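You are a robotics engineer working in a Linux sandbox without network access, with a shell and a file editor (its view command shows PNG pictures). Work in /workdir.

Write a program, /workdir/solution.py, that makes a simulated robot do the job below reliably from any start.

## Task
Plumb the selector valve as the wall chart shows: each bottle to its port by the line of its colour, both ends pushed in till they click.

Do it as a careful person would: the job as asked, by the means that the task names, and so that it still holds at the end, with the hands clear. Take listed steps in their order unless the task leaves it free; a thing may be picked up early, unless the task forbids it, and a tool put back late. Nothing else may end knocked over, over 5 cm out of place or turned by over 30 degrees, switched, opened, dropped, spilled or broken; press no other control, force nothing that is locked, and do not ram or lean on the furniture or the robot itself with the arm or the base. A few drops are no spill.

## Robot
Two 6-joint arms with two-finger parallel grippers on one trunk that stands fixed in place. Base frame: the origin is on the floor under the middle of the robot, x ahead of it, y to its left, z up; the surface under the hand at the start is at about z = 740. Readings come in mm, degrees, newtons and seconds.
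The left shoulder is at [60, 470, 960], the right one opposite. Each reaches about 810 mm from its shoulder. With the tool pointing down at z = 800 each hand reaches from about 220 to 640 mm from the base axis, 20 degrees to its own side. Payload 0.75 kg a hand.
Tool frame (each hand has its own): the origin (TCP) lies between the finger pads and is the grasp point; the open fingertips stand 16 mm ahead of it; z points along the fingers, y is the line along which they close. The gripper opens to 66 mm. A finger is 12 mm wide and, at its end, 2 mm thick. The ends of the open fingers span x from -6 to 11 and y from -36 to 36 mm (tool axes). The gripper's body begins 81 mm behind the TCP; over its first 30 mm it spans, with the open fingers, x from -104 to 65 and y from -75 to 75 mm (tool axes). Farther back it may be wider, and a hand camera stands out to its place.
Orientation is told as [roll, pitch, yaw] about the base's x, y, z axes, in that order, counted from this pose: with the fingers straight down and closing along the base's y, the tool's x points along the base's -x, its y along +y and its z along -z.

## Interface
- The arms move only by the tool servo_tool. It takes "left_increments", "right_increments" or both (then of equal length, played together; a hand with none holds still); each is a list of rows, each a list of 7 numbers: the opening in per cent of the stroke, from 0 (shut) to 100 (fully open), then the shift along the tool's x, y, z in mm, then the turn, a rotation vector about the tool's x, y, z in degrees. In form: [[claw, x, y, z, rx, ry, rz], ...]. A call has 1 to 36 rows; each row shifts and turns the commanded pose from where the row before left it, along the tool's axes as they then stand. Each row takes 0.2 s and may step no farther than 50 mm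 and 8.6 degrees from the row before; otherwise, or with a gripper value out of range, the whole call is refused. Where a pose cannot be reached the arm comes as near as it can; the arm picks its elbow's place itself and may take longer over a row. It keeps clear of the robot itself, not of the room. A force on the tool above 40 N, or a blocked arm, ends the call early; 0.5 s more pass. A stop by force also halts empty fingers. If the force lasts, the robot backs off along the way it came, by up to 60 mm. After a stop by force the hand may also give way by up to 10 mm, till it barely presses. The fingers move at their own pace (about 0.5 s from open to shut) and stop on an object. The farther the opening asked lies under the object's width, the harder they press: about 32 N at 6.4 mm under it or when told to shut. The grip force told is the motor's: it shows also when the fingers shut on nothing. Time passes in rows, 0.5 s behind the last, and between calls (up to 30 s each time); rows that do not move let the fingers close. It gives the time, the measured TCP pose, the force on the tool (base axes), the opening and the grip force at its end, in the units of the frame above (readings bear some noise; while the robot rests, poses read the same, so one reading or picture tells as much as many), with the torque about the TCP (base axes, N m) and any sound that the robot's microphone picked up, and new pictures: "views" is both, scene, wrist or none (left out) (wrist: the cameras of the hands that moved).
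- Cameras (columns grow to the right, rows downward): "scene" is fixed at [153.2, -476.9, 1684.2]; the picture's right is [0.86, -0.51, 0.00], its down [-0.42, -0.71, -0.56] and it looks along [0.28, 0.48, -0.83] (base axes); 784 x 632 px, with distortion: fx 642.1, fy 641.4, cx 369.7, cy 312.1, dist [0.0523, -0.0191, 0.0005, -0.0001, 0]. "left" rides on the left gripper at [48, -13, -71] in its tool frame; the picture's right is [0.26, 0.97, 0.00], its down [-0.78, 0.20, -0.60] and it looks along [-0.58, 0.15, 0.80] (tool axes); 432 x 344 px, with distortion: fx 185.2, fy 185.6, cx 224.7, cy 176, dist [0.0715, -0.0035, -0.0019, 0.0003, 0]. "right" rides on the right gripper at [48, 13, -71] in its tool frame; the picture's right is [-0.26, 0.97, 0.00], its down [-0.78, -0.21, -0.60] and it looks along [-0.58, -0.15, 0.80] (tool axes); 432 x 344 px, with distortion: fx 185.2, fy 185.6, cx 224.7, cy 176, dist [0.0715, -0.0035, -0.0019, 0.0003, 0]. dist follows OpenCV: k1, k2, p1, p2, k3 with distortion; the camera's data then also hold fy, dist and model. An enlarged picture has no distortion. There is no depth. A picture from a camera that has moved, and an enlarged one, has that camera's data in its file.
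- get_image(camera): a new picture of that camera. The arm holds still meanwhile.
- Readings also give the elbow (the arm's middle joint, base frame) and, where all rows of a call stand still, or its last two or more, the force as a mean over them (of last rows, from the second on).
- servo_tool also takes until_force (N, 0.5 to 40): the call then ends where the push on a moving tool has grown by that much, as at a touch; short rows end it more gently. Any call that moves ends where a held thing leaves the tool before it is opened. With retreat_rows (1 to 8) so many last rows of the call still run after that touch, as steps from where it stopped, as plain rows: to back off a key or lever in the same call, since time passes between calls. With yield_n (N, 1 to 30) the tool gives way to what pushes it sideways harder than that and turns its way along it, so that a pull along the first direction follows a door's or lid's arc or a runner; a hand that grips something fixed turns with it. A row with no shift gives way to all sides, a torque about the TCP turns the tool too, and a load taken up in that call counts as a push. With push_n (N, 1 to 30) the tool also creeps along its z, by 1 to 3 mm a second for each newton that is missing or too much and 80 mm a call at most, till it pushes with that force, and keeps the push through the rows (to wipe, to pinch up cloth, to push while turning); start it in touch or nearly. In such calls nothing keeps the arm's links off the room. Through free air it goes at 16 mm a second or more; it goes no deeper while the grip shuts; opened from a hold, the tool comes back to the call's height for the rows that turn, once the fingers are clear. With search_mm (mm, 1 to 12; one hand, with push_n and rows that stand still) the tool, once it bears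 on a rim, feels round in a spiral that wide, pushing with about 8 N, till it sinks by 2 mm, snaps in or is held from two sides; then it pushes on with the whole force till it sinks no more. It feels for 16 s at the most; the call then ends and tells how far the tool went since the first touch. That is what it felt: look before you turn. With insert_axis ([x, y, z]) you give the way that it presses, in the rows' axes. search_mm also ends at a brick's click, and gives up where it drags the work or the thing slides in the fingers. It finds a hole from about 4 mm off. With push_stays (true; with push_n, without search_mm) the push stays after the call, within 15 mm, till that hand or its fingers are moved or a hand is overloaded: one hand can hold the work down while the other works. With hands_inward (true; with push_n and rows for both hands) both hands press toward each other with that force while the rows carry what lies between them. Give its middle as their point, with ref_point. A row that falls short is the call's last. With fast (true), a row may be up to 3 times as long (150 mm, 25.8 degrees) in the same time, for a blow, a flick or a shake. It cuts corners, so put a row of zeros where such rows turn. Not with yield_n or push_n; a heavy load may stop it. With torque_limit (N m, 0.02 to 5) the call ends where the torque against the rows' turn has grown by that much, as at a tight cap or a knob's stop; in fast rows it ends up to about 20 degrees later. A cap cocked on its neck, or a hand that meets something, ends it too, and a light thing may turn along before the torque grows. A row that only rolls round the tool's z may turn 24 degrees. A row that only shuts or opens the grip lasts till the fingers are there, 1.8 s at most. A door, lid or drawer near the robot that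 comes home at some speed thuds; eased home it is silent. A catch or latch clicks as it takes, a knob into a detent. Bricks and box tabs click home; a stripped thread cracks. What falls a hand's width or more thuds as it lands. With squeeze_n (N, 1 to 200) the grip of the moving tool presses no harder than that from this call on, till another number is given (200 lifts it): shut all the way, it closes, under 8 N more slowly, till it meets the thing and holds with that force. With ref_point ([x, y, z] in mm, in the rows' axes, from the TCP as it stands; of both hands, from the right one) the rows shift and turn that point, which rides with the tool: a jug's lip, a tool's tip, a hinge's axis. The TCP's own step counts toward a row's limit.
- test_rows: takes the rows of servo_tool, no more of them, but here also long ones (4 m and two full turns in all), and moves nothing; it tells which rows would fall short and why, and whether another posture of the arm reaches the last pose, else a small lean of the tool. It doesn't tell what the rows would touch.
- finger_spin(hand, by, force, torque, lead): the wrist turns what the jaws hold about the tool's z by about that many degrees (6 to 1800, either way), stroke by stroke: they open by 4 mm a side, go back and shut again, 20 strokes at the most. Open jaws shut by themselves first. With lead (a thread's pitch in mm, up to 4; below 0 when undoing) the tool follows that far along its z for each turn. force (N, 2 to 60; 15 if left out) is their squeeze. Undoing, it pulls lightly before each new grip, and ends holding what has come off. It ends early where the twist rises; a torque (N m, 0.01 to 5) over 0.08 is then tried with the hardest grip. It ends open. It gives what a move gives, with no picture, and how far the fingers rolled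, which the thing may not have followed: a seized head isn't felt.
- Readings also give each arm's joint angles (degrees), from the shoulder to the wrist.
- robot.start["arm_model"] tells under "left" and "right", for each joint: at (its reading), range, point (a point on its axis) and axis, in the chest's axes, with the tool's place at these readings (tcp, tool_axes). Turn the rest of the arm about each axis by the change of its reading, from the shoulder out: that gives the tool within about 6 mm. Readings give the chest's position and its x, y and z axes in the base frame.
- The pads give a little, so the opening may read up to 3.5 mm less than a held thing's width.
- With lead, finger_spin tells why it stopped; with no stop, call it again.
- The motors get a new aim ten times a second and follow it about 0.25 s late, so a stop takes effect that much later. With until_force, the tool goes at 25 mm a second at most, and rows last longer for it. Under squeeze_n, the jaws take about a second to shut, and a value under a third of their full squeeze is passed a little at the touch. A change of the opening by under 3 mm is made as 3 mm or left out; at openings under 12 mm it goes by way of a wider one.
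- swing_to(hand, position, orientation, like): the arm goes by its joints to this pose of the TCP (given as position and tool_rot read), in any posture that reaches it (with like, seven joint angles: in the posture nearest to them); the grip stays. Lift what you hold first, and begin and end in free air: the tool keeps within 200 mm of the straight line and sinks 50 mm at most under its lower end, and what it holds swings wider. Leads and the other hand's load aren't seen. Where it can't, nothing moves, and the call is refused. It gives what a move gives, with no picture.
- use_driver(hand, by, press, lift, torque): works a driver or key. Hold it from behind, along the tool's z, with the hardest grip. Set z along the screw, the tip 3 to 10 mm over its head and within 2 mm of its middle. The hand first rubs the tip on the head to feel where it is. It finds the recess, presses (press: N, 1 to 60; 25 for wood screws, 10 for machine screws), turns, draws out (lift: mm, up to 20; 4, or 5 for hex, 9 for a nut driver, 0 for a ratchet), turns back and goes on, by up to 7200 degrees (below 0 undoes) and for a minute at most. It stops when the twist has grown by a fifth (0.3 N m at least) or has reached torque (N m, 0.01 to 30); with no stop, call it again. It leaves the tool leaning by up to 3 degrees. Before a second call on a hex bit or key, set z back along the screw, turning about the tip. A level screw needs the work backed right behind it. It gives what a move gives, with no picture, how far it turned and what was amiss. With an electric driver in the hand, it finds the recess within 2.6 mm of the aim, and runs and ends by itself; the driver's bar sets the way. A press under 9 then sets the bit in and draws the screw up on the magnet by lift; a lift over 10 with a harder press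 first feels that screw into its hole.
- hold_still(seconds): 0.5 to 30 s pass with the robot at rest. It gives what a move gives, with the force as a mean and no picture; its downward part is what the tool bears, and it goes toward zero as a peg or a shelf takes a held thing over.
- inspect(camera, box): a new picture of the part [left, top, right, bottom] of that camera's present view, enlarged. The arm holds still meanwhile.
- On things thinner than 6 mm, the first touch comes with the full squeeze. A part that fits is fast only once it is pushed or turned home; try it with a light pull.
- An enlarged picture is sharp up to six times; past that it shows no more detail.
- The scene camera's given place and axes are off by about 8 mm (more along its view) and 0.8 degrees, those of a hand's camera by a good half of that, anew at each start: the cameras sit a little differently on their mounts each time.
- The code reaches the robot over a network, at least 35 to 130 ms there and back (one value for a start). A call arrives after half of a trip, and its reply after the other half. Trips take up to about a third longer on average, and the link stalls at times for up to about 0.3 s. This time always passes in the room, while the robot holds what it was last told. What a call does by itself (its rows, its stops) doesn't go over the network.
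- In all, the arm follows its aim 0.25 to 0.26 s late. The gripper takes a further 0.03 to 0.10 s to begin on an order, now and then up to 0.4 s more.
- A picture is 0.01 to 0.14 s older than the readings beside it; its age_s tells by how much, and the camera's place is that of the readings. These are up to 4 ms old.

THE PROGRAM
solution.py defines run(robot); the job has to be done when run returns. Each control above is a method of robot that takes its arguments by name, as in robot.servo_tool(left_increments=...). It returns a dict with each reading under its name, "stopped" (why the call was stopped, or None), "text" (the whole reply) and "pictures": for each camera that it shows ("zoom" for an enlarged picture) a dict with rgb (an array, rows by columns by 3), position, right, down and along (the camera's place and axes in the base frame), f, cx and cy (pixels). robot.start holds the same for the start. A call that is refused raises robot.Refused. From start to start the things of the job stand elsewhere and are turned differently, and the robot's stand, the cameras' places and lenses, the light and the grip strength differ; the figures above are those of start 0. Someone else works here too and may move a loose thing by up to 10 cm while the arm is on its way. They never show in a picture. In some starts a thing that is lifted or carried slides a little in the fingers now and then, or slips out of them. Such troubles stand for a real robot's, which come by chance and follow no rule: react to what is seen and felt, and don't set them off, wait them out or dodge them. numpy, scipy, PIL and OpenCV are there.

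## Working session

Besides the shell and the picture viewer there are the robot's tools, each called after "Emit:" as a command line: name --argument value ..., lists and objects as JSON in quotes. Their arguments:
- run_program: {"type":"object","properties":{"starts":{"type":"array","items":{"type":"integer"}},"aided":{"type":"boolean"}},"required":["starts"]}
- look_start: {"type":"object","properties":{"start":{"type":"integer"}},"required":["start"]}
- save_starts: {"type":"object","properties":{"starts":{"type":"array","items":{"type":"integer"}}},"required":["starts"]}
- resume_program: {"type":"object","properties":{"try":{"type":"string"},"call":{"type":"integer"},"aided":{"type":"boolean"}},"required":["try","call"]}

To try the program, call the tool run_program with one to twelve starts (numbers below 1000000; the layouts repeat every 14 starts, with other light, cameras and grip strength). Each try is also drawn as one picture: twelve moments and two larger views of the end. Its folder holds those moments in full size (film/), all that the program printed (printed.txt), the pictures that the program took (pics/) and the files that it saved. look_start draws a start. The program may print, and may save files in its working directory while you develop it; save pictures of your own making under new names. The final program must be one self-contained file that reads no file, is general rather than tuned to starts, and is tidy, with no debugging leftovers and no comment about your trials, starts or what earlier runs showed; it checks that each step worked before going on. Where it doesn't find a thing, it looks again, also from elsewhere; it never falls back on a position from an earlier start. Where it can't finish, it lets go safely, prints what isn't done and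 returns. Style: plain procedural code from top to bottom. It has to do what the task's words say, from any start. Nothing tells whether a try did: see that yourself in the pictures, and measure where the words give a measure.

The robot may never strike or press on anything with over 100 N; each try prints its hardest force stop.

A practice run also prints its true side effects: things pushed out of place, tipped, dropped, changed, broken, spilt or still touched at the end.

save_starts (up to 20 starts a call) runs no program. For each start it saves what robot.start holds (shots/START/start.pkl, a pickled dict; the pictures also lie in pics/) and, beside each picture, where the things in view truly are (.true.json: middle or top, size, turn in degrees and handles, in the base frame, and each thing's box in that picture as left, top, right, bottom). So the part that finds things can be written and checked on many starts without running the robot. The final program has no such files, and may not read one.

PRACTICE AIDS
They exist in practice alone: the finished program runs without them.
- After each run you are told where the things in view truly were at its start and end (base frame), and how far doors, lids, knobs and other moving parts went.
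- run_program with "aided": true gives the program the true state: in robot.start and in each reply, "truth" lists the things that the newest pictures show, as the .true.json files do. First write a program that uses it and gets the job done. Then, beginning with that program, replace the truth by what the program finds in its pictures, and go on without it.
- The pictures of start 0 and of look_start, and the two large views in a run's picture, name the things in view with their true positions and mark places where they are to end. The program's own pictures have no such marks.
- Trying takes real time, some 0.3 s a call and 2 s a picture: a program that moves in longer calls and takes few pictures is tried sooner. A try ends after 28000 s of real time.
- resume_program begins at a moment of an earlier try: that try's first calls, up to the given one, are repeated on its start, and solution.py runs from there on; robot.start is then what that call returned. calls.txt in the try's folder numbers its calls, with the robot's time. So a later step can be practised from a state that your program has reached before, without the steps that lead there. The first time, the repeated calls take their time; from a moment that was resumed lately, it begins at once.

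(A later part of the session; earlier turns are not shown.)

```bash
cd /workdir && cat src/b_see.py src/c_face.py
```

```text
# ---------------------------------------------------------------- pictures

def camera_pose(picture):
    axes = np.array([picture["right"], picture["down"], picture["along"]], float).T
    return np.array(picture["position"], float), Rotation.from_matrix(axes).as_matrix()


def white_point(picture):
    """The colour cast of a camera, from the bright and nearly grey parts of a picture."""
    pixels = picture["rgb"].reshape(-1, 3).astype(np.float32)
    top = pixels.max(1)
    grey = (top - pixels.min(1) < 0.3 * top) & (top >= np.percentile(top, 60)) & (top < 250)
    if grey.sum() < 200:
        return np.ones(3, np.float32)
    return np.median(pixels[grey] / pixels[grey].mean(1, keepdims=True), axis=0)


def make_view(cell, camera, picture):
    """A colour-balanced picture with its lens and the best known pose of its camera."""
    view = SimpleNamespace(image=picture["rgb"].astype(np.float32) / cell.white[camera], pose=camera_pose(picture),
                           focal=np.array([picture["f"], picture.get("fy", picture["f"])]),
                           centre=np.array([picture["cx"], picture["cy"]]),
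                           dist=np.array(picture.get("dist", np.zeros(5)), float), tool=None)
    if camera in HANDS:
        arm = cell.arms[camera]
        position, axes = chain(view.pose, inverse(arm.mount))
        view.tool = position, arm.skew @ axes
        view.pose = chain(view.tool, (arm.mount[0] + arm.tip_shift, arm.mount[1]))
    return view


def project(view, points):
    local = (np.asarray(points, float) - view.pose[0]) @ view.pose[1]
    x, y = np.moveaxis(local[..., :2] / np.maximum(local[..., 2:], 1.0), -1, 0)
    k1, k2, p1, p2, k3 = view.dist
    r2 = np.minimum(x * x + y * y, 4.0)
    radial = 1 + r2 * (k1 + r2 * (k2 + r2 * k3))
    bent = np.stack([x * radial + 2 * p1 * x * y + p2 * (r2 + 2 * x * x),
                     y * radial + p1 * (r2 + 2 * y * y) + 2 * p2 * x * y], -1)
    return bent * view.focal + view.centre


def rays(view, pixels):
    plain = (np.asarray(pixels, float).reshape(-1, 1, 2) - view.centre) / view.focal
    flat = cv2.undistortPoints(plain, np.eye(3), view.dist).reshape(-1, 2)
    return np.c_[flat, np.ones(len(flat))] @ view.pose[1].T


def flatten(view, frame, x_range, y_range, scale):
    """The picture as it lies on the x-y plane of a frame, and each new pixel's x and y there."""
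    x, y = np.meshgrid(np.arange(*x_range, 1 / scale), np.arange(*y_range[::-1], -1 / scale))
    source = project(view, placed(frame, np.stack([x, y, 0 * x], -1))).astype(np.float32)
    return cv2.remap(view.image, source[..., 0], source[..., 1], cv2.INTER_LINEAR), np.stack([x, y], -1)


def colour_mask(image, colour, least=0.42, window=5, fade=0.5):
    """Pixels of one line colour; the mask's edge lies where the colour has faded to that share."""
    hue, saturation, value = cv2.split(cv2.cvtColor(cv2.GaussianBlur(image, (0, 0), 0.7), cv2.COLOR_RGB2HSV))
    near = np.abs((hue - HUES[colour] + 180) % 360 - 180) < (15 if colour == "blue" else 22)
    chroma = np.where(near, saturation * value, 0).astype(np.float32)
    sure = near & (saturation > least) & (chroma > 18)
    peak = cv2.dilate(np.where(sure, chroma, 0).astype(np.float32), np.ones((window, window)))
    return ((peak > 0) & (chroma > fade * peak)).astype(np.uint8)


def disc(radius):
    size = 2 * max(1, int(round(radius))) + 1
    return cv2.getStructuringElement(cv2.MORPH_ELLIPSE, (size, size))


def sample(image, pixels):
    """The image's values at these pixels; zero outside it."""
    x, y = np.round(pixels).astype(int).T
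    inside = (x >= 0) & (y >= 0) & (x < image.shape[1]) & (y < image.shape[0])
    return np.where(inside, image[np.where(inside, y, 0), np.where(inside, x, 0)], 0)


def peak_offset(score, row, column):
    """Where the top of a peak lies within its pixel, as (columns, rows)."""
    if not (0 < row < score.shape[0] - 1 and 0 < column < score.shape[1] - 1):
        return np.zeros(2)
    lines = score[row, column - 1:column + 2], score[row - 1:row + 2, column]
    return np.array([0.5 * (a - c) / min(a - 2 * b + c, -1e-9) for a, b, c in lines])


# ---------------------------------------------------------------- fingertips

def fingertip_shift(view, gap):
    """How far the camera sits from where it is said to be, seen from the two fingertip corners; or None."""
    scale = 6.0
    plane = chain(view.tool, (TIP, np.eye(3)))
    x, y = np.meshgrid(np.arange(-7, 3, 1 / scale), np.arange(5, -5, -1 / scale))
    corners = []
    for side in (-1, 1):
        image, grid = flatten(view, plane, (-19, 15), (side * gap / 2 - 16, side * gap / 2 + 16), scale)
        darkness = 1 - np.clip(image.max(2) + np.ptp(image, axis=2), 0, 0.8 * np.percentile(image.max(2), 85)) / 255
        shape = cv2.GaussianBlur(((side * y > 0) & (x < -0.4 * np.maximum(side * y - 0.5, 0))).astype(np.float32), (0, 0), 1.2)
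        score = cv2.matchTemplate(darkness.astype(np.float32), shape, cv2.TM_CCOEFF_NORMED)
        row, column = np.unravel_index(score.argmax(), score.shape)
        if score[row, column] < 0.8:
            return None
        corners.append(grid[row, column] - [x[0, 0], y[0, 0]] + peak_offset(score, row, column) * [1, -1] / scale)
    apart = corners[1] - corners[0]
    if abs(apart[0]) > 2.0 or abs(apart[1] / gap - 1) > 0.15:
        return None
    camera = chain(inverse(view.tool), view.pose)[0]
    middle = TIP + np.r_[np.mean(corners, axis=0), 0]
    return TIP - camera - (middle - camera) * gap / apart[1]


# ---------------------------------------------------------------- plugs

def outline(view, points):
    pixels = project(view, points)
    return pixels[cv2.convexHull(pixels.astype(np.float32), returnPoints=False)[:, 0]]


def outside_by(polygon, pixels):
    """How far each pixel lies outside a convex polygon (negative inside)."""
    edges = np.roll(polygon, -1, 0) - polygon
    normals = np.c_[edges[:, 1], -edges[:, 0]] / np.maximum(np.hypot(*edges.T), 1e-9)[:, None]
    return (pixels @ normals.T - (polygon * normals).sum(1)).max(1)


def pixels_per_mm(view, point):
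    return view.focal[0] / max((point - view.pose[0]) @ view.pose[1][:, 2], 20.0)


def fit_plug(view, mask, plug, spread):
    """Fit the outline of a plug's body to a colour mask.

    spread tells how far the guess may be off along and about the plug's own axes.  Edges inside the outline
    count for little, since something may hide a part of the body.  Gives the pose, and the shares of the
    outline that the mask's edge follows and of the area that the mask fills.
    """
    def moved(change):
        return chain(plug, (change[:3], turn(change[3:])))

    contours = cv2.findContours(mask, cv2.RETR_LIST, cv2.CHAIN_APPROX_NONE)[0]
    if not contours:
        return plug, 0.0, 0.0
    edge = np.concatenate(contours)[:, 0].astype(float)
    ring = PRISM[:8] * [0, 1, 1]
    tail = np.r_[ring * 0.72 - [PLUG_HALF, 0, 0], ring * 0.8 - [PLUG_HALF + 40, 0, 0]]
    change = np.zeros(6)
    for reach, slack in ((7.0, 2.0), (3.0, 0.8), (1.2, 0.3), (0.7, 0.15)):
        pose = moved(change)
        scale = pixels_per_mm(view, pose[0])
        near = np.abs(outside_by(outline(view, placed(pose, PRISM)), edge)) < reach * scale + 1
        points = edge[near & (outside_by(outline(view, placed(pose, tail)), edge) > 0)]
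        if len(points) < 15:
            return pose, 0.0, 0.0
        points = points[::1 + len(points) // 250]
        width = max(slack * scale, 0.6)

        def residuals(trial):
            off = (outside_by(outline(view, placed(moved(trial), PRISM)), points) + 0.5) / width
            soft = np.where(off > 0, off / (1 + off * off) ** 0.25, off / np.sqrt(1 + off * off))
            return np.r_[soft * np.sqrt(60 / len(points)), trial / spread]

        change = least_squares(residuals, change, x_scale=spread, ftol=1e-4, max_nfev=25).x
    pose = moved(change)
    polygon = outline(view, placed(pose, PRISM))
    followed = np.abs(outside_by(polygon, edge) + 0.5) < max(0.3 * scale, 1.0)
    area = cv2.fillConvexPoly(np.zeros_like(mask), np.round(polygon).astype(np.int32), 1)
    length = np.abs(np.roll(polygon, -1, 0) - polygon).max(1).sum()
    return pose, followed.sum() / length, (area & mask).sum() / max(cv2.contourArea(polygon.astype(np.float32)), 1)


def lying_plugs(view, colour):
    """The poses of the plugs of one colour that seem to lie on the table, each with the quality of its fit."""
    mask = colour_mask(view.image, colour)
    level = TABLE + PLUG_RADIUS
    if not len(rows):
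        return []
    depth = (level - view.pose[0][2]) / np.minimum(rays(view, np.c_[columns, rows])[:, 2], -1e-3)
    thickness = np.zeros(mask.shape, np.float32)
    filled = cv2.morphologyEx(mask, cv2.MORPH_CLOSE, np.ones((2, 2)))
    thickness[rows, columns] = cv2.distanceTransform(filled, cv2.DIST_L2, 5)[rows, columns] * depth / view.focal[0]
    count, labels, _, centres = cv2.connectedComponentsWithStats((thickness > 3.8).astype(np.uint8))
    found = []
    for label in range(1, count):
        ray = rays(view, centres[label])[0]
        if unit(ray)[2] > -0.25 or thickness[labels == label].max() > 13:
            continue
        centre = view.pose[0] + ray * (level - view.pose[0][2]) / ray[2]
        if any(np.linalg.norm(centre - plug[0]) < 10 for plug, _ in found):
            continue
        guesses = [(centre, turn([0, 0, yaw])) for yaw in range(0, 360, 10)]
        guess = max(guesses, key=lambda pose: plug_likeness(view, mask, pose))
        plug, followed, fill = fit_plug(view, mask, guess, np.array([15, 15, 15, 5, 4, 20.0]))
        if followed > 0.4 and fill > 0.55 and abs(plug[0][2] - level) < 0.25 * (view.pose[0][2] - level):
            found.append((plug, followed))
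    return found


def plug_likeness(view, mask, plug):
    """High where the mask shows a body, then a gap at the white collar, then the line, and nothing at the pin."""
    def share(xs, ys, z=0.0):
        return sample(mask, project(view, placed(plug, [[x, y, z] for x in xs for y in ys]))).mean()

    line = np.mean([share([x], np.arange(-4, 4.1)) > 0 for x in (-27, -30, -33)])
    return (2 * share(np.arange(-11, 11.1, 2), (-4, 0, 4)) - share(np.arange(-10, 10.1, 2), (-11, 11))
            + line - 0.5 * share((-20, -22), (-1, 0, 1)) - 0.5 * share((26, 29, 32), (-2, 0, 2)))


# ---------------------------------------------------------------- the faces of the station and the valve

def face_axes(yaw):
    """The axes of an upright face whose sockets lead in along this heading."""
    return turn([0, 0, yaw]) @ np.array([[0.0, 0, -1], [-1, 0, 0], [0, 1, 0]])


def socket_place(kind, index):
    return np.array([(index - 2) * FACES[kind]["pitch"], 0.0, 0.0])


def mark_place(kind, index, name):
    return socket_place(kind, index) + [*MARK_PLACE[name], 0.0]


def digit_scores(mask):
    """How much an upright blob looks like each of the digits 1 to 5."""
    left, top, width, height = cv2.boundingRect(mask)
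    patch = cv2.getRectSubPix(mask.astype(np.float32), (max(int(0.8 * height), 2), height),
                              (left + (width - 1) / 2, top + (height - 1) / 2))
    small = cv2.resize(patch, (8, 10), interpolation=cv2.INTER_AREA)
    return np.array([cv2.matchTemplate(small, glyph, cv2.TM_CCOEFF_NORMED)[0, 0] for glyph in GLYPHS])


def print_mask(image, size):
    """Light print of about this size in pixels on a dark ground; the edge lies at half its contrast."""
    grey = cv2.GaussianBlur(image.min(2), (0, 0), 0.6)
    window = np.ones((int(size) | 1,) * 2)
    ground = cv2.morphologyEx(grey, cv2.MORPH_OPEN, window)
    peak = cv2.dilate(grey - ground, window)
    return ((peak > 0.6 * ground + 12) & (grey - ground > 0.5 * peak)).astype(np.uint8)


def mark_blobs(image, kind, size):
    """Blobs that may be marks, as (name, middle, filled mask, box)."""
    if kind == "station":
        masks = {colour: cv2.morphologyEx(colour_mask(image, colour, 0.25, int(size / 2) | 3, 0.4), cv2.MORPH_CLOSE, disc(size / 3))
                 for colour in HUES}
    else:
        masks = {None: print_mask(image, size)}
    for name, mask in masks.items():
        count, labels, stats, _ = cv2.connectedComponentsWithStats(mask)
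        for label in range(1, count):
            left, top, width, height, area = stats[label]
            if area < 10 or max(width, height) < 0.6 * size:
                continue
            blob = np.pad((labels[top:top + height, left:left + width] == label).astype(np.uint8), height)
            if name:
                cv2.fillConvexPoly(blob, cv2.convexHull(cv2.findNonZero(blob)), 1)
            middle = cv2.findNonZero(blob)[:, 0].mean(0) + [left - height, top - height]
            yield name, middle, blob, (width, height)


def find_marks(image, grid, kind, scale, slack):
    """The whole marks in a flattened face, as (name, place)."""
    wide, high = FACES[kind]["mark_size"]
    marks = []
    for name, middle, blob, size in mark_blobs(image, kind, 10 * scale):
        width, height = np.array(size) / scale
        if name:
            whole = abs(width - wide) < 2 + slack * wide and abs(blob.sum() / scale ** 2 / wide / high - 1) < 0.12 + 2 * slack
        else:
            scores = digit_scores(blob)
            name = int(scores.argmax()) + 1
            whole = abs(height - high) < 1.5 + 1.5 * slack * high and abs(width - wide) < 3 + slack * high and scores.max() > 0.8 - 2 * slack
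        if whole:
            marks.append((name, grid[0, 0] + middle * [1, -1] / scale))
    return marks


def find_sockets(image, grid, kind, scale):
    """Dark round holes in a flattened face, as (likeness, place), the best first."""
    reach = int(5.5 * scale)
    radius = np.hypot(*np.mgrid[-reach:reach + 1, -reach:reach + 1]) / scale
    shades = (-1.0, -0.4) if kind == "station" else (-0.6, 1.0)
    shape = cv2.GaussianBlur(np.select([radius < 3.0, radius < 3.8], shades, 0).astype(np.float32), (0, 0), 0.45 * scale)
    grey = cv2.GaussianBlur(image.mean(2), (0, 0), 0.25 * scale)
    score = cv2.matchTemplate(grey, shape, cv2.TM_CCOEFF_NORMED) * (cv2.matchTemplate(grey, shape, cv2.TM_CCOEFF) > 3 * scale ** 2)
    tops = np.argwhere((score > (0.8 if kind == "station" else 0.6)) & (score == cv2.dilate(score, disc(3 * scale))))
    found = [(score[row, column], grid[row + reach, column + reach] + peak_offset(score, row, column) * [1, -1] / scale)
             for row, column in tops]
    return sorted(found, key=lambda socket: -socket[0])


def match_face(kind, names, marks, sockets, slack):
    """The largest set of (model place, seen place) that agree on one shift, turn and scale of a flattened face."""
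    named = [(complex(*mark_place(kind, names.index(name), name)[:2]), complex(*at)) for name, at in marks if name in names]
    pairs = np.array(named + [(complex(*socket_place(kind, index)[:2]), complex(*at)) for index in range(5) for at in sockets])
    best, most = [], 0
    for (model, seen), (other_model, other_seen) in product(named, pairs):
        if abs(other_model - model) < 20:
            continue
        factor = (other_seen - seen) / (other_model - model)
        if abs(factor - 1) > 0.05 + slack:
            continue
        off = np.abs(seen + factor * (pairs[:, 0] - model) - pairs[:, 1]) / (1.5 + slack * (10 + 0.1 * np.abs(pairs[:, 0] - model)))
        chosen = {pairs[i, 0]: i for i in np.argsort(-off) if off[i] < 1}
        if len(chosen) - off[list(chosen.values())].mean() > most:
            best, most = pairs[list(chosen.values())], len(chosen) - off[list(chosen.values())].mean()
    return [np.array([[place.real, place.imag, 0.0] for place in pair]) for pair in best]


def fit_face(view, kind, names, guess):
    """The pose of a face as this view shows it, starting from a guess; or None.

    names are its marks from left to right.  The pose may lean, as far as the camera's pose is wrong.
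    """
    scale, face = 3.0, guess
    half = FACES[kind]["width"] / 2
    for slack in (0.2, 0.06, 0.0):
        margin = 10 + 200 * slack
        image, grid = flatten(view, face, (-half - margin, half + margin), (-margin, 40 + margin), scale)
        sockets = [at for _, at in find_sockets(image, grid, kind, scale)[:10]]
        pairs = match_face(kind, names, find_marks(image, grid, kind, scale, slack), sockets, slack)
        if len(pairs) < 4:
            return None
        models, places = np.array(pairs).transpose(1, 0, 2)
        seen = project(view, placed(face, places))
        noise = max(0.15 * pixels_per_mm(view, face[0]), 0.2)
        upright = face_axes(heading(-face[1][:, 2]))

        def residuals(change):
            pose = face[0] + change[:3], turn(change[3:]) @ upright
            return np.r_[(project(view, placed(pose, models)) - seen).ravel() / noise, change[3:5] / 3.0]

        fit = least_squares(residuals, np.zeros(6))
        fit = least_squares(residuals, fit.x, loss="soft_l1")
        face = face[0] + fit.x[:3], turn(fit.x[3:]) @ upright
    good = np.abs(fit.fun[:-2]).reshape(-1, 2).max(1) < 3
    view.pairs = models, seen
    on_row = good & (models[:, 1] == 0)
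    return face if good.sum() >= 5 and on_row.sum() >= 2 and np.ptp(models[good, 0]) > 80 else None


def face_guesses(view, kind, names):
    """Rows of evenly spaced marks at the right height, as (names from left to right, pose), the best first."""
    blobs = [(name, middle) for name, middle, blob, size in mark_blobs(view.image, kind, 7) if max(size) < 110]
    if len(blobs) < 3:
        return []
    pixels = np.array([middle for _, middle in blobs])
    directions = rays(view, pixels)
    pitch = FACES[kind]["pitch"]
    rise = MARK_PLACE["red" if kind == "station" else 3][1]
    drop = view.pose[0][2] - TABLE - FACES[kind]["height"] - rise
    spots = directions / np.maximum(-directions[:, 2:], 1e-3)
    guesses = []
    for a, b in permutations(np.nonzero(directions[:, 2] < -0.15)[0], 2):
        along = spots[b] - spots[a]
        for first, last in ((0, 4), (0, 3), (1, 4), (0, 2), (2, 4))[:5 if names else 1]:
            depth = (last - first) * pitch / np.linalg.norm(along)
            if abs(depth - drop) > 20 + 0.25 * drop or abs(heading(along) + 90) > 60:
                continue
            row = view.pose[0] + depth * spots[a] + np.outer(np.arange(5) - first, unit(along) * pitch)
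            apart = np.linalg.norm(project(view, row)[:, None] - pixels, axis=2) / pixels_per_mm(view, row[2])
            hits = apart.min(1) < 13
            seen = [blobs[i][0] for i in apart.argmin(1)] if kind == "station" else [1, 2, 3, 4, 5]
            if names:
                hits &= [found == name for found, name in zip(seen, names)]
            if hits.sum() >= 3 if names else hits.all() and len(set(seen)) == 5:
                guesses.append((hits.sum() - abs(depth - drop) / 50, names or seen,
                                (row[2] - rise * UP, face_axes(heading(along) + 90))))
    return [guess[1:] for guess in sorted(guesses, key=lambda guess: -guess[0])]
```

```bash
cd /workdir && cat src/d_move.py lib.py dev.py t15.py solution.py
```

```text
# ---------------------------------------------------------------- moving and looking

def new_cell(robot):
    start = robot.start
    return SimpleNamespace(robot=robot, arms={hand: new_arm(start, hand) for hand in HANDS},
                           white={camera: white_point(picture) for camera, picture in start["pictures"].items()},
                           faces={}, lying={})


def between(start, end, step=40.0, angle=7.5):
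    """The poses of the rows that lead straight from one pose to another."""
    rotation = turn_vector(end[1] @ start[1].T)
    count = int(np.ceil(max(np.linalg.norm(end[0] - start[0]) / step, np.linalg.norm(rotation) / angle, 1)))
    return [(start[0] + (end[0] - start[0]) * share, turn(rotation * share) @ start[1])
            for share in np.arange(1, count + 1) / count]


def drive(cell, paths, **options):
    """Send the commanded poses of one or both hands as rows; gives the last reply."""
    length = max(len(path) for path in paths.values())
    for first in range(0, length, 36):
        rows = {}
        for hand, path in paths.items():
            arm = cell.arms[hand]
            rows[hand + "_increments"] = []
            for index in range(first, min(first + 36, length)):
                pose = path[min(index, len(path) - 1)]
                shift, axes = chain(inverse(arm.aim), pose)
                rows[hand + "_increments"].append([float(value) for value in (arm.claw, *shift, *turn_vector(axes))])
                arm.aim = pose[0], Rotation.from_matrix(pose[1]).as_matrix()
        reply = cell.robot.servo_tool(**rows, **options)
        cut_short = bool(reply["stopped"]) or "out of reach" in reply["text"]
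        for arm in cell.arms.values():
            take_reading(arm, reply)
            if arm.hand in paths and (cut_short or "push_n" in options):
                arm.aim = arm.pose
        if cut_short:
            break
    return reply


def with_play(arm, goal, gain=1.0):
    """The command that brings the read pose to the goal although each joint trails its command."""
    wanted = solve(arm, goal, arm.angles)
    commanded = solve(arm, arm.aim, arm.angles)
    if wanted is None or commanded is None:
        return goal
    change, lag = wanted - arm.angles, commanded - arm.angles
    needed = np.where(change > 0, np.maximum(lag, gain * PLAY_HIGH), np.minimum(lag, gain * PLAY_LOW))
    share = np.clip(np.abs(change) / [0.08, 0.12, 0.12, 0.25, 0.25, 0.4], 0, 1) ** 2
    return forward(arm, wanted + lag + share * (needed - lag))[0]


def miss(arm, goal):
    """How far the read pose is from a goal, in mm and in degrees."""
    return np.linalg.norm(goal[0] - arm.pose[0]), np.linalg.norm(turn_vector(goal[1] @ arm.pose[1].T))


def settle(cell, hand, goal, within=0.7, step=20.0, tries=7):
    """Bring the hand to a nearby pose, correcting by its readings; tells whether nothing stopped it."""
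    arm = cell.arms[hand]
    goal = as_read(arm, goal)
    for _ in range(tries):
        distance, angle = miss(arm, goal)
        if distance < within and angle < 0.4 + 0.5 * within:
            break
        path = between(arm.aim, with_play(arm, goal), step, 5.0)
        if drive(cell, {hand: path + path[-1:]})["stopped"]:
            return False
    return True


def snap(cell, camera):
    return make_view(cell, camera, cell.robot.get_image(camera=camera)["pictures"][camera])


def zoom(cell, camera, points, margin=8.0):
    """An enlarged view of these points, with so many mm round them; None where they are out of sight."""
    picture = cell.robot.start["pictures"][camera]
    whole = make_view(cell, camera, picture)
    if camera in HANDS:
        arm = cell.arms[camera]
        whole.pose = chain(true_pose(arm), (arm.mount[0] + arm.tip_shift, arm.mount[1]))
    pixels = project(whole, points)
    size = np.array(picture["rgb"].shape[1::-1], float)
    pad = margin * pixels_per_mm(whole, np.mean(points, axis=0))
    low, high = np.maximum(pixels.min(0) - pad, 0), np.minimum(pixels.max(0) + pad, size)
    if (high <= low).any():
        return None
    half = size / 2 * np.clip(((high - low) / size).max(), 1 / 6, 1)
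    middle = np.clip((low + high) / 2, half, size - half)
    box = [int(round(value)) for value in (*(middle - half), *(middle + half))]
    return make_view(cell, camera, cell.robot.inspect(camera=camera, box=box)["pictures"]["zoom"])

import glob, pickle, os, time
for _f in sorted(glob.glob('/workdir/src/*.py')): exec(compile(open(_f).read(),_f,'exec'))
from dev import Rec, load, pics_of, rgb
np.set_printoptions(suppress=True,linewidth=200,precision=2)
def cell_of(start):
    return SimpleNamespace(arms={h:new_arm(start,h) for h in HANDS}, white={c:white_point(p) for c,p in start['pictures'].items()})
def draw_plug(im,view,plug,col=(255,255,255)):
    cv2.polylines(im,[np.round(outline(view,placed(plug,PRISM))*16).astype(np.int32)],True,col,1,cv2.LINE_AA,4)
    a,b=np.round(project(view,placed(plug,[[13,0,0],[22,0,0]]))).astype(int); cv2.line(im,tuple(map(int,a)),tuple(map(int,b)),(0,255,255),1)
def bgr(view): return np.clip(view.image,0,255).astype(np.uint8)[:,:,::-1].copy()
def start_of(run):
    s=load(run)[0][2]
    for i,cam,p,r in pics_of(run):
        if i==0: s['pictures'][cam]=rgb(p)
    return s
def checkpoint(cell,name,**extra):
    d={k:v for k,v in vars(cell).items() if k!='robot'}
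    st=dict(cell.robot.start)
    pickle.dump((d,st,extra,cell.robot.n),open(f'ck_{name}_{cell.robot.n}.pkl','wb'))
def restore(robot,path):
    d,st,extra,n=pickle.load(open(path,'rb')); now=robot.start; robot.start=st
    return SimpleNamespace(robot=robot,**d),extra
def brief(text):
    keep=[l for l in text.splitlines() if not l.startswith(('left_','right_','chest','time_s')) and 'joints allow' not in l]
    return ' | '.join(keep)
import numpy as np, cv2, os, sys, pickle, time
from scipy.spatial.transform import Rotation as Rot
R0 = np.diag([-1.0, 1.0, -1.0])
def rpy(a): return Rot.from_euler('xyz', a, degrees=True).as_matrix() @ R0
def pose(r, h): return np.array(r[h+'_position']), rpy(r[h+'_tool_rot'])
def rows_to(p0,Ra,p1,Rb,claw,step=25,ang=6):
    rv = Rot.from_matrix(Ra.T@Rb).as_rotvec(degrees=True)
    n = int(max(1,np.ceil(np.linalg.norm(p1-p0)/step),np.ceil(np.linalg.norm(rv)/ang)))
    rows=[]; R=Ra
    for i in range(n):
        rows.append([claw,*(R.T@(p1-p0)/n),*(rv/n)])
        R=R@Rot.from_rotvec(rv/n,degrees=True).as_matrix()
    return [[float(x) for x in r] for r in rows]
class Rec:
    """records every call and reply"""
    def __init__(s,robot):
        s._r=robot; s.start=robot.start; s.Refused=robot.Refused; s.n=0
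        s.f=open('log.pkl','wb'); s._put('start',{},robot.start)
    def _put(s,name,kw,r):
        r2=dict(r); r2['pictures']={c:{k:v for k,v in p.items() if k!='rgb'} for c,p in r.get('pictures',{}).items()}
        pickle.dump((name,kw,r2),s.f); s.f.flush()
    def __getattr__(s,name):
        f=getattr(s._r,name)
        def g(**kw):
            r=f(**kw); s.n+=1; s._put(name,kw,r); return r
        return g
def load(run):
    out=[]; f=open(run+'/log.pkl','rb')
    while True:
        try: out.append(pickle.load(f))
        except EOFError: return out
def getpic(run,log,i,cam=None):
    ps=log[i][2]['pictures']; cam=cam or list(ps)[0]
    p=dict(ps[cam]); p['rgb']=cv2.imread(f'{run}/pics/{i:03d}_{cam}.png')[:,:,::-1].copy(); return p
import glob
def pics_of(run):
    """all pictures of a run in order: list of (call index, camera, picture dict, reply)"""
    log=load(run); files=sorted(glob.glob(run+'/pics/*.png')); out=[]
    groups={}
    for f in files: groups.setdefault(os.path.basename(f)[:3],[]).append(f)
    keys=sorted(groups); k=0
    for i,(name,kw,r) in enumerate(log):
        if 'left_position' in r: last=r
        if not r['pictures']: continue
        for cam,p in r['pictures'].items():
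            p=dict(p); p['file']=f'{run}/pics/{keys[k]}_{cam}.png'
            out.append((i,cam,p,last))
        k+=1
    return out
def rgb(p):
    p['rgb']=cv2.imread(p['file'])[:,:,::-1].copy(); return p
def logto(path='out.txt'):
    f=open(path,'w')
    def L(*a): print(*a,file=f,flush=True)
    return L
from lib import *
from mont import mont
DIM=dict(r1=4.0,r2=2.7,L=11.0,half=13.0)
def plug_model(r1,r2,L,half):
    """Points on a plug's edges as (place, direction, the normals of both faces), and on its skin as (place, normal, coloured)."""
    ahead=np.array([1.0,0,0]); edges=[]; skin=[]
    for k in range(8):
        flat,next_flat,corner,last=(turn([45*k+a,0,0])[:,2] for a in (0,45,22.5,-22.5))
        corner,last=corner/np.cos(np.pi/8),last/np.cos(np.pi/8)
        rings=[(x*ahead+r*last,x*ahead+r*corner) for x,r in ((half,6.5),(-half,6.5),(-half,r1),(-half-L,r2))]
        cone=unit(flat-ahead*(r1-r2)/L)
        for a,b,n1,n2,count in ((*rings[0],flat,ahead,4),(*rings[1],flat,-ahead,4),(rings[0][1],rings[1][1],flat,next_flat,8),(*rings[2],cone,cone,3),(*rings[3],cone,cone,2)):
            edges+=[[a+(b-a)*s,unit(b-a),n1,n2] for s in (np.arange(count)+0.5)/count]
        skin+=[[x*ahead+r*flat,flat,np.full(3,c)] for x,r,c in ((11,6.5,1),(4,6.5,1),(-4,6.5,1),(-11,6.5,1),(-16,3.6,0),(-21,3,0),(-27,2,1))]
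    return np.array(edges).transpose(1,0,2),np.array(skin).transpose(1,0,2)
def tint(image,colour):
    hue,sat,val=cv2.split(cv2.cvtColor(cv2.GaussianBlur(image,(0,0),0.7),cv2.COLOR_RGB2HSV))
    off=np.abs((hue-HUES[colour]+180)%360-180)
    return (np.clip((25-off)/10,0,1)*np.clip((sat*val/(val+10)-0.12)/0.2,0,1)).astype(np.float32)
def fit2(view,colour,plug,spread,model,draw=None,N=300,iters=14,seed=0):
    (P,T,N1,N2),(S,SN,SC)=model
    rng=np.random.default_rng(seed); scale=pixels_per_mm(view,plug[0])
    root=np.sqrt(np.maximum(view.image,0)+4); col=tint(view.image,colour)
    ray=unit(plug[1].T@(plug[0]-view.pose[0]))
    mean=np.zeros(6); cov0=np.diag(np.square(spread[1:])); cov0[:3,:3]+=np.outer(ray,ray)*spread[0]**2; cov=cov0.copy(); W=np.linalg.inv(cov0)
    def read(img,px): return cv2.remap(img,px.astype(np.float32),None,cv2.INTER_LINEAR)
    for it,b in enumerate(np.geomspace(1.0,0.1,iters)):
        blur=max(b*scale,0.8); im=cv2.GaussianBlur(root,(0,0),blur); gx,gy=[cv2.Sobel(im,cv2.CV_32F,dx,1-dx)*blur/8 for dx in (1,0)]
        pose=chain(plug,(mean[:3],turn(mean[3:]))); eye=chain(inverse(pose),view.pose)[0]
        seen=np.maximum(((eye-P)*N1).sum(1),((eye-P)*N2).sum(1))>0.05*np.linalg.norm(eye)
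        skin=((eye-S)*SN).sum(1)>0.3*np.linalg.norm(eye)*np.hypot(*unit(eye)[1:])
        t=project(view,placed(pose,P[seen]+0.1*T[seen]))-project(view,placed(pose,P[seen])); t/=np.linalg.norm(t,axis=1,keepdims=True); t=t.astype(np.float32)
        trials=rng.multivariate_normal(mean,cov,N*(3 if it==0 else 1)); trials[0]=mean
        pts=placed(plug,trials[:,None,:3]+np.r_[P[seen],S[skin]]@turn(trials[:,3:]).transpose(0,2,1))
        px=project(view,pts); e,k=px[:,:seen.sum()],px[:,seen.sum():]
        X,Y=read(gx,e),read(gy,e)
        g=np.maximum(np.linalg.norm(X*t[:,1:]-Y*t[:,:1],axis=-1)-np.linalg.norm(X*t[:,:1]+Y*t[:,1:],axis=-1),0)
        es=(g/(g+0.15)).mean(1); cs=1-np.abs(read(cv2.GaussianBlur(col,(0,0),blur),k)-SC[skin,0]).mean(1)
        score=es+cs-0.005*((trials@W)*trials).sum(1)
        elite=trials[np.argsort(-score)[:25]]; d=elite-mean
        cov=0.25*cov+0.75*(np.cov(elite.T)+0.5*np.outer(d.mean(0),d.mean(0))); mean=elite.mean(0)
    if draw is not None:
        for p,q in zip(e[0],g[0]): cv2.circle(draw,tuple(int(x) for x in np.round(p*16)),16,(0,255,0) if q>0.15 else (0,0,255),-1,cv2.LINE_AA,4)
    return chain(plug,(mean[:3],turn(mean[3:]))),es[0],cs[0]
def cases():
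    out=[]
    run='runs/008_start0'; s=start_of(run); cell=cell_of(s); cell.arms['left'].tip_shift=np.array([-0.65,7.05,2.4]); cell.arms['right'].tip_shift=np.array([-7.19,-3.34,3.19])
    H=(np.array([1.5,0,13.]),turn([0,-155,0])); HS=np.array([2,2.5,0.7,2.5,2,15,1.5]); LS=np.array([8,4,4,2,3,3,7.])
    for i,cam,p,r in pics_of(run):
        n=p['file'][-12:-4]
        if n in ('010_zoom','013_zoom','024_zoom','035_zoom','062_zoom','072_zoom','038_zoom','041_zoom'):
            v=make_view(cell,'left' if n<'05' else 'right',rgb(p))
            if n in('038_zoom','041_zoom'): out.append((n,v,'purple',chain(v.tool,H),HS))
            else: out.append((n,v,'purple',(np.array([334,226,754.]),turn([0,0,85])) if n<'05' else (np.array([333,-263,745.]),turn([0,0,-90])),LS))
    run='runs/009_start0'
    for i,cam,p,r in pics_of(run):
        n=p['file'][-12:-4]
        if n in ('033_zoom','038_zoom','042_zoom','054_zoom','062_zoom','073_zoom','075_zoom'):
            v=make_view(cell,'left',rgb(p)); out.append((n,v,'yellow',chain(v.tool,H),HS))
    return out
if __name__=='__main__':
    model=plug_model(**DIM); ims=[]; rng=np.random.default_rng(1)
    for n,v,c,g,sp in cases():
        res=[]; t0=time.time()
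        for k in range(6):
            d=rng.normal(size=6)*sp[1:]*0.7*(k>0); im=bgr(v)
            pl,es,cs=fit2(v,c,chain(g,(d[:3],turn(d[3:]))),sp,model,draw=im,seed=k)
            if k==0: ims.append(im)
            rel=chain(inverse(g),pl); res.append(np.r_[rel[0],turn_vector(rel[1]),es,cs])
        print(n,np.median(res,0),'sd',np.std(res,0),round((time.time()-t0)/6,2))
    mont(ims,'view/m.png',5,(400,320),rot=True)
import sys; sys.path.insert(0,'/workdir')
from lib import *
from dev import logto
def run(robot):
    robot=Rec(robot); L=logto(); cell=new_cell(robot); rng=np.random.default_rng(0); data={}
    def go(h,pose):
        a=cell.arms[h]; drive(cell,{h:between(a.aim,pose)+[pose]*4})
    for h,kind in (('left','station'),('right','valve')):
        a=cell.arms[h]; data[h]=[]
        go(h,(np.array([300,150*SIDE[h],960.]),tool_axes(0,0)))
        v=zoom(cell,h,placed(a.pose,[TIP+[0,33,0],TIP-[0,33,0]]),18); a.tip_shift=fingertip_shift(v,a.gap); L(a.tip_shift)
        go(h,(np.array([340,150*SIDE[h],950.]),tool_axes(0,40)))
        v=snap(cell,h); g=face_guesses(v,kind,None); L(len(g))
        for names,guess in g[:4]:
            v=zoom(cell,h,placed(guess,[[-135,0,0],[135,0,0],[-135,40,0],[135,40,0]]),15); f=fit_face(v,kind,names,guess); L(names,guess[0],f)
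            if f: break
        yaw=heading(-f[1][:,2]); A=face_axes(yaw); F=(f[0],A)
        k=0
        while k<26:
            u,z,d=rng.uniform(-110,110),rng.uniform(60,130),rng.uniform(50,130); dy=rng.uniform(-15,15)+u*0.1; t=rng.uniform(15,35); lean=-SIDE[h]*rng.uniform(-5,30)
            P=(placed(F,[u,z,d]),tool_axes(yaw+dy,t,lean)); q=solve(a,P,a.angles)
            if q is None or q[2]<20 or (kind=='station' and d<80 and t<25): continue
            k+=1; q0=a.angles.copy(); go(h,P)
            v=zoom(cell,h,placed(F,[[-135,-10,0],[135,-10,0],[-135,40,0],[135,40,0]]),25); f2=fit_face(v,kind,names,F)
            if f2:
                v.image=None; v.q=a.angles.copy(); v.dq=a.angles-q0; data[h].append((v,f2,*v.pairs)); L('  face',f2[0],turn_vector(f2[1]@A.T),len(v.pairs[0]))
            else: L('  none')
        go(h,(np.array([300,250*SIDE[h],960.]),tool_axes(0,0)))
    pickle.dump((data,cell.arms,snap(cell,'scene') and 0),open('data.pkl','wb'))
```

```bash
cd /workdir && cat t22.py t23.py t26.py mont.py; ls runs runs/011_start0 | head -60
```

```text
from lib import *
import json
def truth(k):
    T={}
    for cam in ('scene','left','right'):
        for x in json.load(open(f'shots/{k}/pics/000_{cam}.true.json'))['things']: T[(x['name'],tuple(x['centre']))]=x
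    return list(T.values())
def faces_of(T):
    F={}
    for x in T:
        for kind,n in (('station','bottle station'),('valve','selector valve')):
            if x['name']==n:
                yaw=(x['yaw']+90+90)%180-90; A=face_axes(yaw); F[kind]=(np.array([*x['centre'][:2],772])+50*A[:,2],A)
    return F
PORT=dict(red=1,yellow=0,green=3,blue=4,purple=2)
def margin(a,pose):
    seed=np.array([45,35,80,0,60,45+SIDE[a.hand]*heading(-pose[1][:,0])]); q=solve(a,pose,seed)
    if q is None: return -99,None
    return min((q-a.limits[:,0]).min(),(a.limits[:,1]-q).min()),q
if __name__=='__main__':
  for k in range(14):
    s=pickle.load(open(f'shots/{k}/start.pkl','rb')); T=truth(k); F=faces_of(T); A={h:new_arm(s,h) for h in HANDS}
    if len(F)<2: print('start',k,'missing',F.keys()); F.setdefault('valve',(np.array([520,-150,772.]),face_axes(0))); F.setdefault('station',(np.array([520,150,772.]),face_axes(0)))
    print('start',k,{n:(f[0][:2].round(),round(heading(-f[1][:,2]))) for n,f in F.items()})
    out=[]
    for h,kind in (('left','station'),('right','valve')):
        row=[]
        for i in range(5):
            f=F[kind]; yaw=heading(-f[1][:,2]); res=[]
            for lean in (0,15,30):
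                R=tool_axes(yaw,25,-SIDE[h]*lean); p=placed(f,socket_place(kind,i)+[0,0,10])-R@[1.3,0,13]
                res.append(round(margin(A[h],(p,R))[0]))
            row.append(res)
        out.append(row)
    print('   ',out[0],out[1])
    d=[np.linalg.norm(placed(F['station'],socket_place('station',i)+[0,0,36])-placed(F['valve'],socket_place('valve',PORT[c])+[0,0,36])) for i,c in enumerate(HUES)]
    row=[]
    for x in sorted(T,key=lambda x:(x['centre'][1]<0,x['centre'][0])):
        if 'connector' in x['name']:
            h='left' if x['centre'][1]>0 else 'right'; yaw=90*SIDE[h]+(x['yaw']+90)%180-90; R=tool_axes(yaw,25); c=np.array(x['centre'])
            f=F['station' if h=='left' else 'valve']; rel=chain(inverse(f),(c,np.eye(3)))[0]
            row.append(f"{x['name'][0]}{c[0]:.0f},{c[1]:.0f}:{margin(A[h],(c-R@[1.3,0,13],R))[0]:.0f}"+(f"[{rel[0]:.0f},{rel[2]:.0f}]" if rel[2]<90 else ''))
    print('   ',np.round(d),' '.join(row))
from lib import *
obs=pickle.load(open('obs.pkl','rb')); s=start_of('runs/006_start0')
for kind,O in obs.items():
    h='left' if kind=='station' else 'right'; arm=new_arm(s,h)
    O=sorted([o for o in O if len(o[2])>=4],key=lambda o:(o[0].name[:3]!='006',o[0].name))
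    for drift in (0.3,):
        x=np.r_[np.zeros(9),O[0][1][0][:2],772,heading(-O[0][1][1][:,2])]
        cov=np.diag(np.r_[1,1,1.5,2.5,2.5,2.5,0.7,0.7,0.7,50,50,4,20]**2)
        for v,face,models,seen in O:
            q=solve(arm,v.tool,v.q); cam=chain(inverse(v.tool),v.pose); ppm=pixels_per_mm(v,face[0])
            def err(x):
                R=turn(x[6:9]); w=SimpleNamespace(**vars(v)); w.pose=chain(forward(arm,q+x[:6])[0],(TIP+R@(cam[0]-TIP),R@cam[1]))
                return (project(w,placed((x[9:12],face_axes(x[12])),models))-seen)/ppm
            W=np.linalg.cholesky(np.linalg.inv(cov+np.diag(np.r_[[0.05]*6,0,0,0,[drift]*3,0.05]**2))).T
            inn=err(x); x0=x
            fit=least_squares(lambda y:np.r_[err(y).ravel()/0.15,W@(y-x0)],x0); x=fit.x; cov=np.linalg.inv(fit.jac.T@fit.jac)
            print(v.name,len(models),'innov',inn.mean(0),'rms',err(x).std().round(2),x)
        print(np.sqrt(np.diag(cov)))
from lib import *
run='runs/011_start0'
s=start_of(run); cell=cell_of(s); cell.arms['left'].tip_shift=np.array([-0.65,7.05,2.4]); cell.arms['right'].tip_shift=np.array([-7.19,-3.34,3.19])
G={'station':(np.array([504,120,785.]),face_axes(25.5)),'valve':(np.array([551,-157,780.]),face_axes(11))}; NAMES={'station':list(HUES),'valve':[1,2,3,4,5]}
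log=load(run); data={h:[] for h in HANDS}; prev={}
for i,cam,p,r in pics_of(run)[3:-1]:
    h=log[i][1]['camera']; kind='station' if h=='left' else 'valve'; a=cell.arms[h]; q0=a.angles.copy(); take_reading(a,r)
    v=make_view(cell,h,rgb(p)); f=fit_face(v,kind,NAMES[kind],G[kind]) if cam=='zoom' else None
    if f and np.abs(a.angles-q0).max()>1: v.image=None; v.q=solve(a,v.tool,a.angles); v.dq=a.angles-q0; data[h].append((v,f,*v.pairs))
pickle.dump((data,cell.arms,0),open(run+'/data.pkl','wb'))
import sys, cv2, numpy as np
def mont(files, out, cols=3, size=(520,414), rot=False):
    ims=[]
    for f in files:
        im=cv2.imread(f) if isinstance(f,str) else f
        if rot and im.shape[1]<500: im=im[::-1,::-1].copy()
        s=min(size[0]/im.shape[1],size[1]/im.shape[0])
        im=cv2.resize(im,None,fx=s,fy=s,interpolation=cv2.INTER_AREA if s<1 else cv2.INTER_CUBIC)
        c=np.zeros((size[1],size[0],3),np.uint8); c[:im.shape[0],:im.shape[1]]=im[:size[1],:size[0]]
        if isinstance(f,str): cv2.putText(c,f.split('/')[-1][:-4],(4,16),0,0.5,(0,255,255),1)
        ims.append(c)
    while len(ims)%cols: ims.append(np.zeros_like(ims[0]))
    cv2.imwrite(out,np.vstack([np.hstack(ims[i:i+cols]) for i in range(0,len(ims),cols)]))
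def scatter(x,y,title='',size=(330,330)):
    im=np.full((size[1],size[0],3),255,np.uint8); x=np.asarray(x); y=np.asarray(y)
    lo=np.array([x.min(),y.min()]); hi=np.array([x.max(),y.max()]); sp=np.maximum(hi-lo,1e-6)
    P=lambda a,b:(int(15+(a-lo[0])/sp[0]*(size[0]-30)),int(size[1]-15-(b-lo[1])/sp[1]*(size[1]-45)))
    cv2.line(im,P(lo[0],0),P(hi[0],0),(180,180,180)); cv2.line(im,P(0,lo[1]),P(0,hi[1]),(180,180,180))
    for a,b in zip(x,y): cv2.circle(im,P(a,b),2,(200,0,0),-1)
    cv2.putText(im,f'{title} x[{lo[0]:.1f},{hi[0]:.1f}] y[{lo[1]:.2f},{hi[1]:.2f}]',(3,14),0,0.42,(0,0,0),1)
    return im
if __name__=='__main__':
    cols=int(sys.argv[1]); w=int(sys.argv[2])
    mont(sys.argv[3:],'/workdir/view/m.png',cols,(w,int(w*0.8)),rot=True)
runs:
002_start0
003_start0
004_start0
005_start0
006_start0
007_start0
008_start0
009_start0
010_start0
011_start0
011_start4

runs/011_start0:
calls.txt
data.pkl
film
film.png
log.pkl
out.txt
pics
printed.txt
solution.py
```

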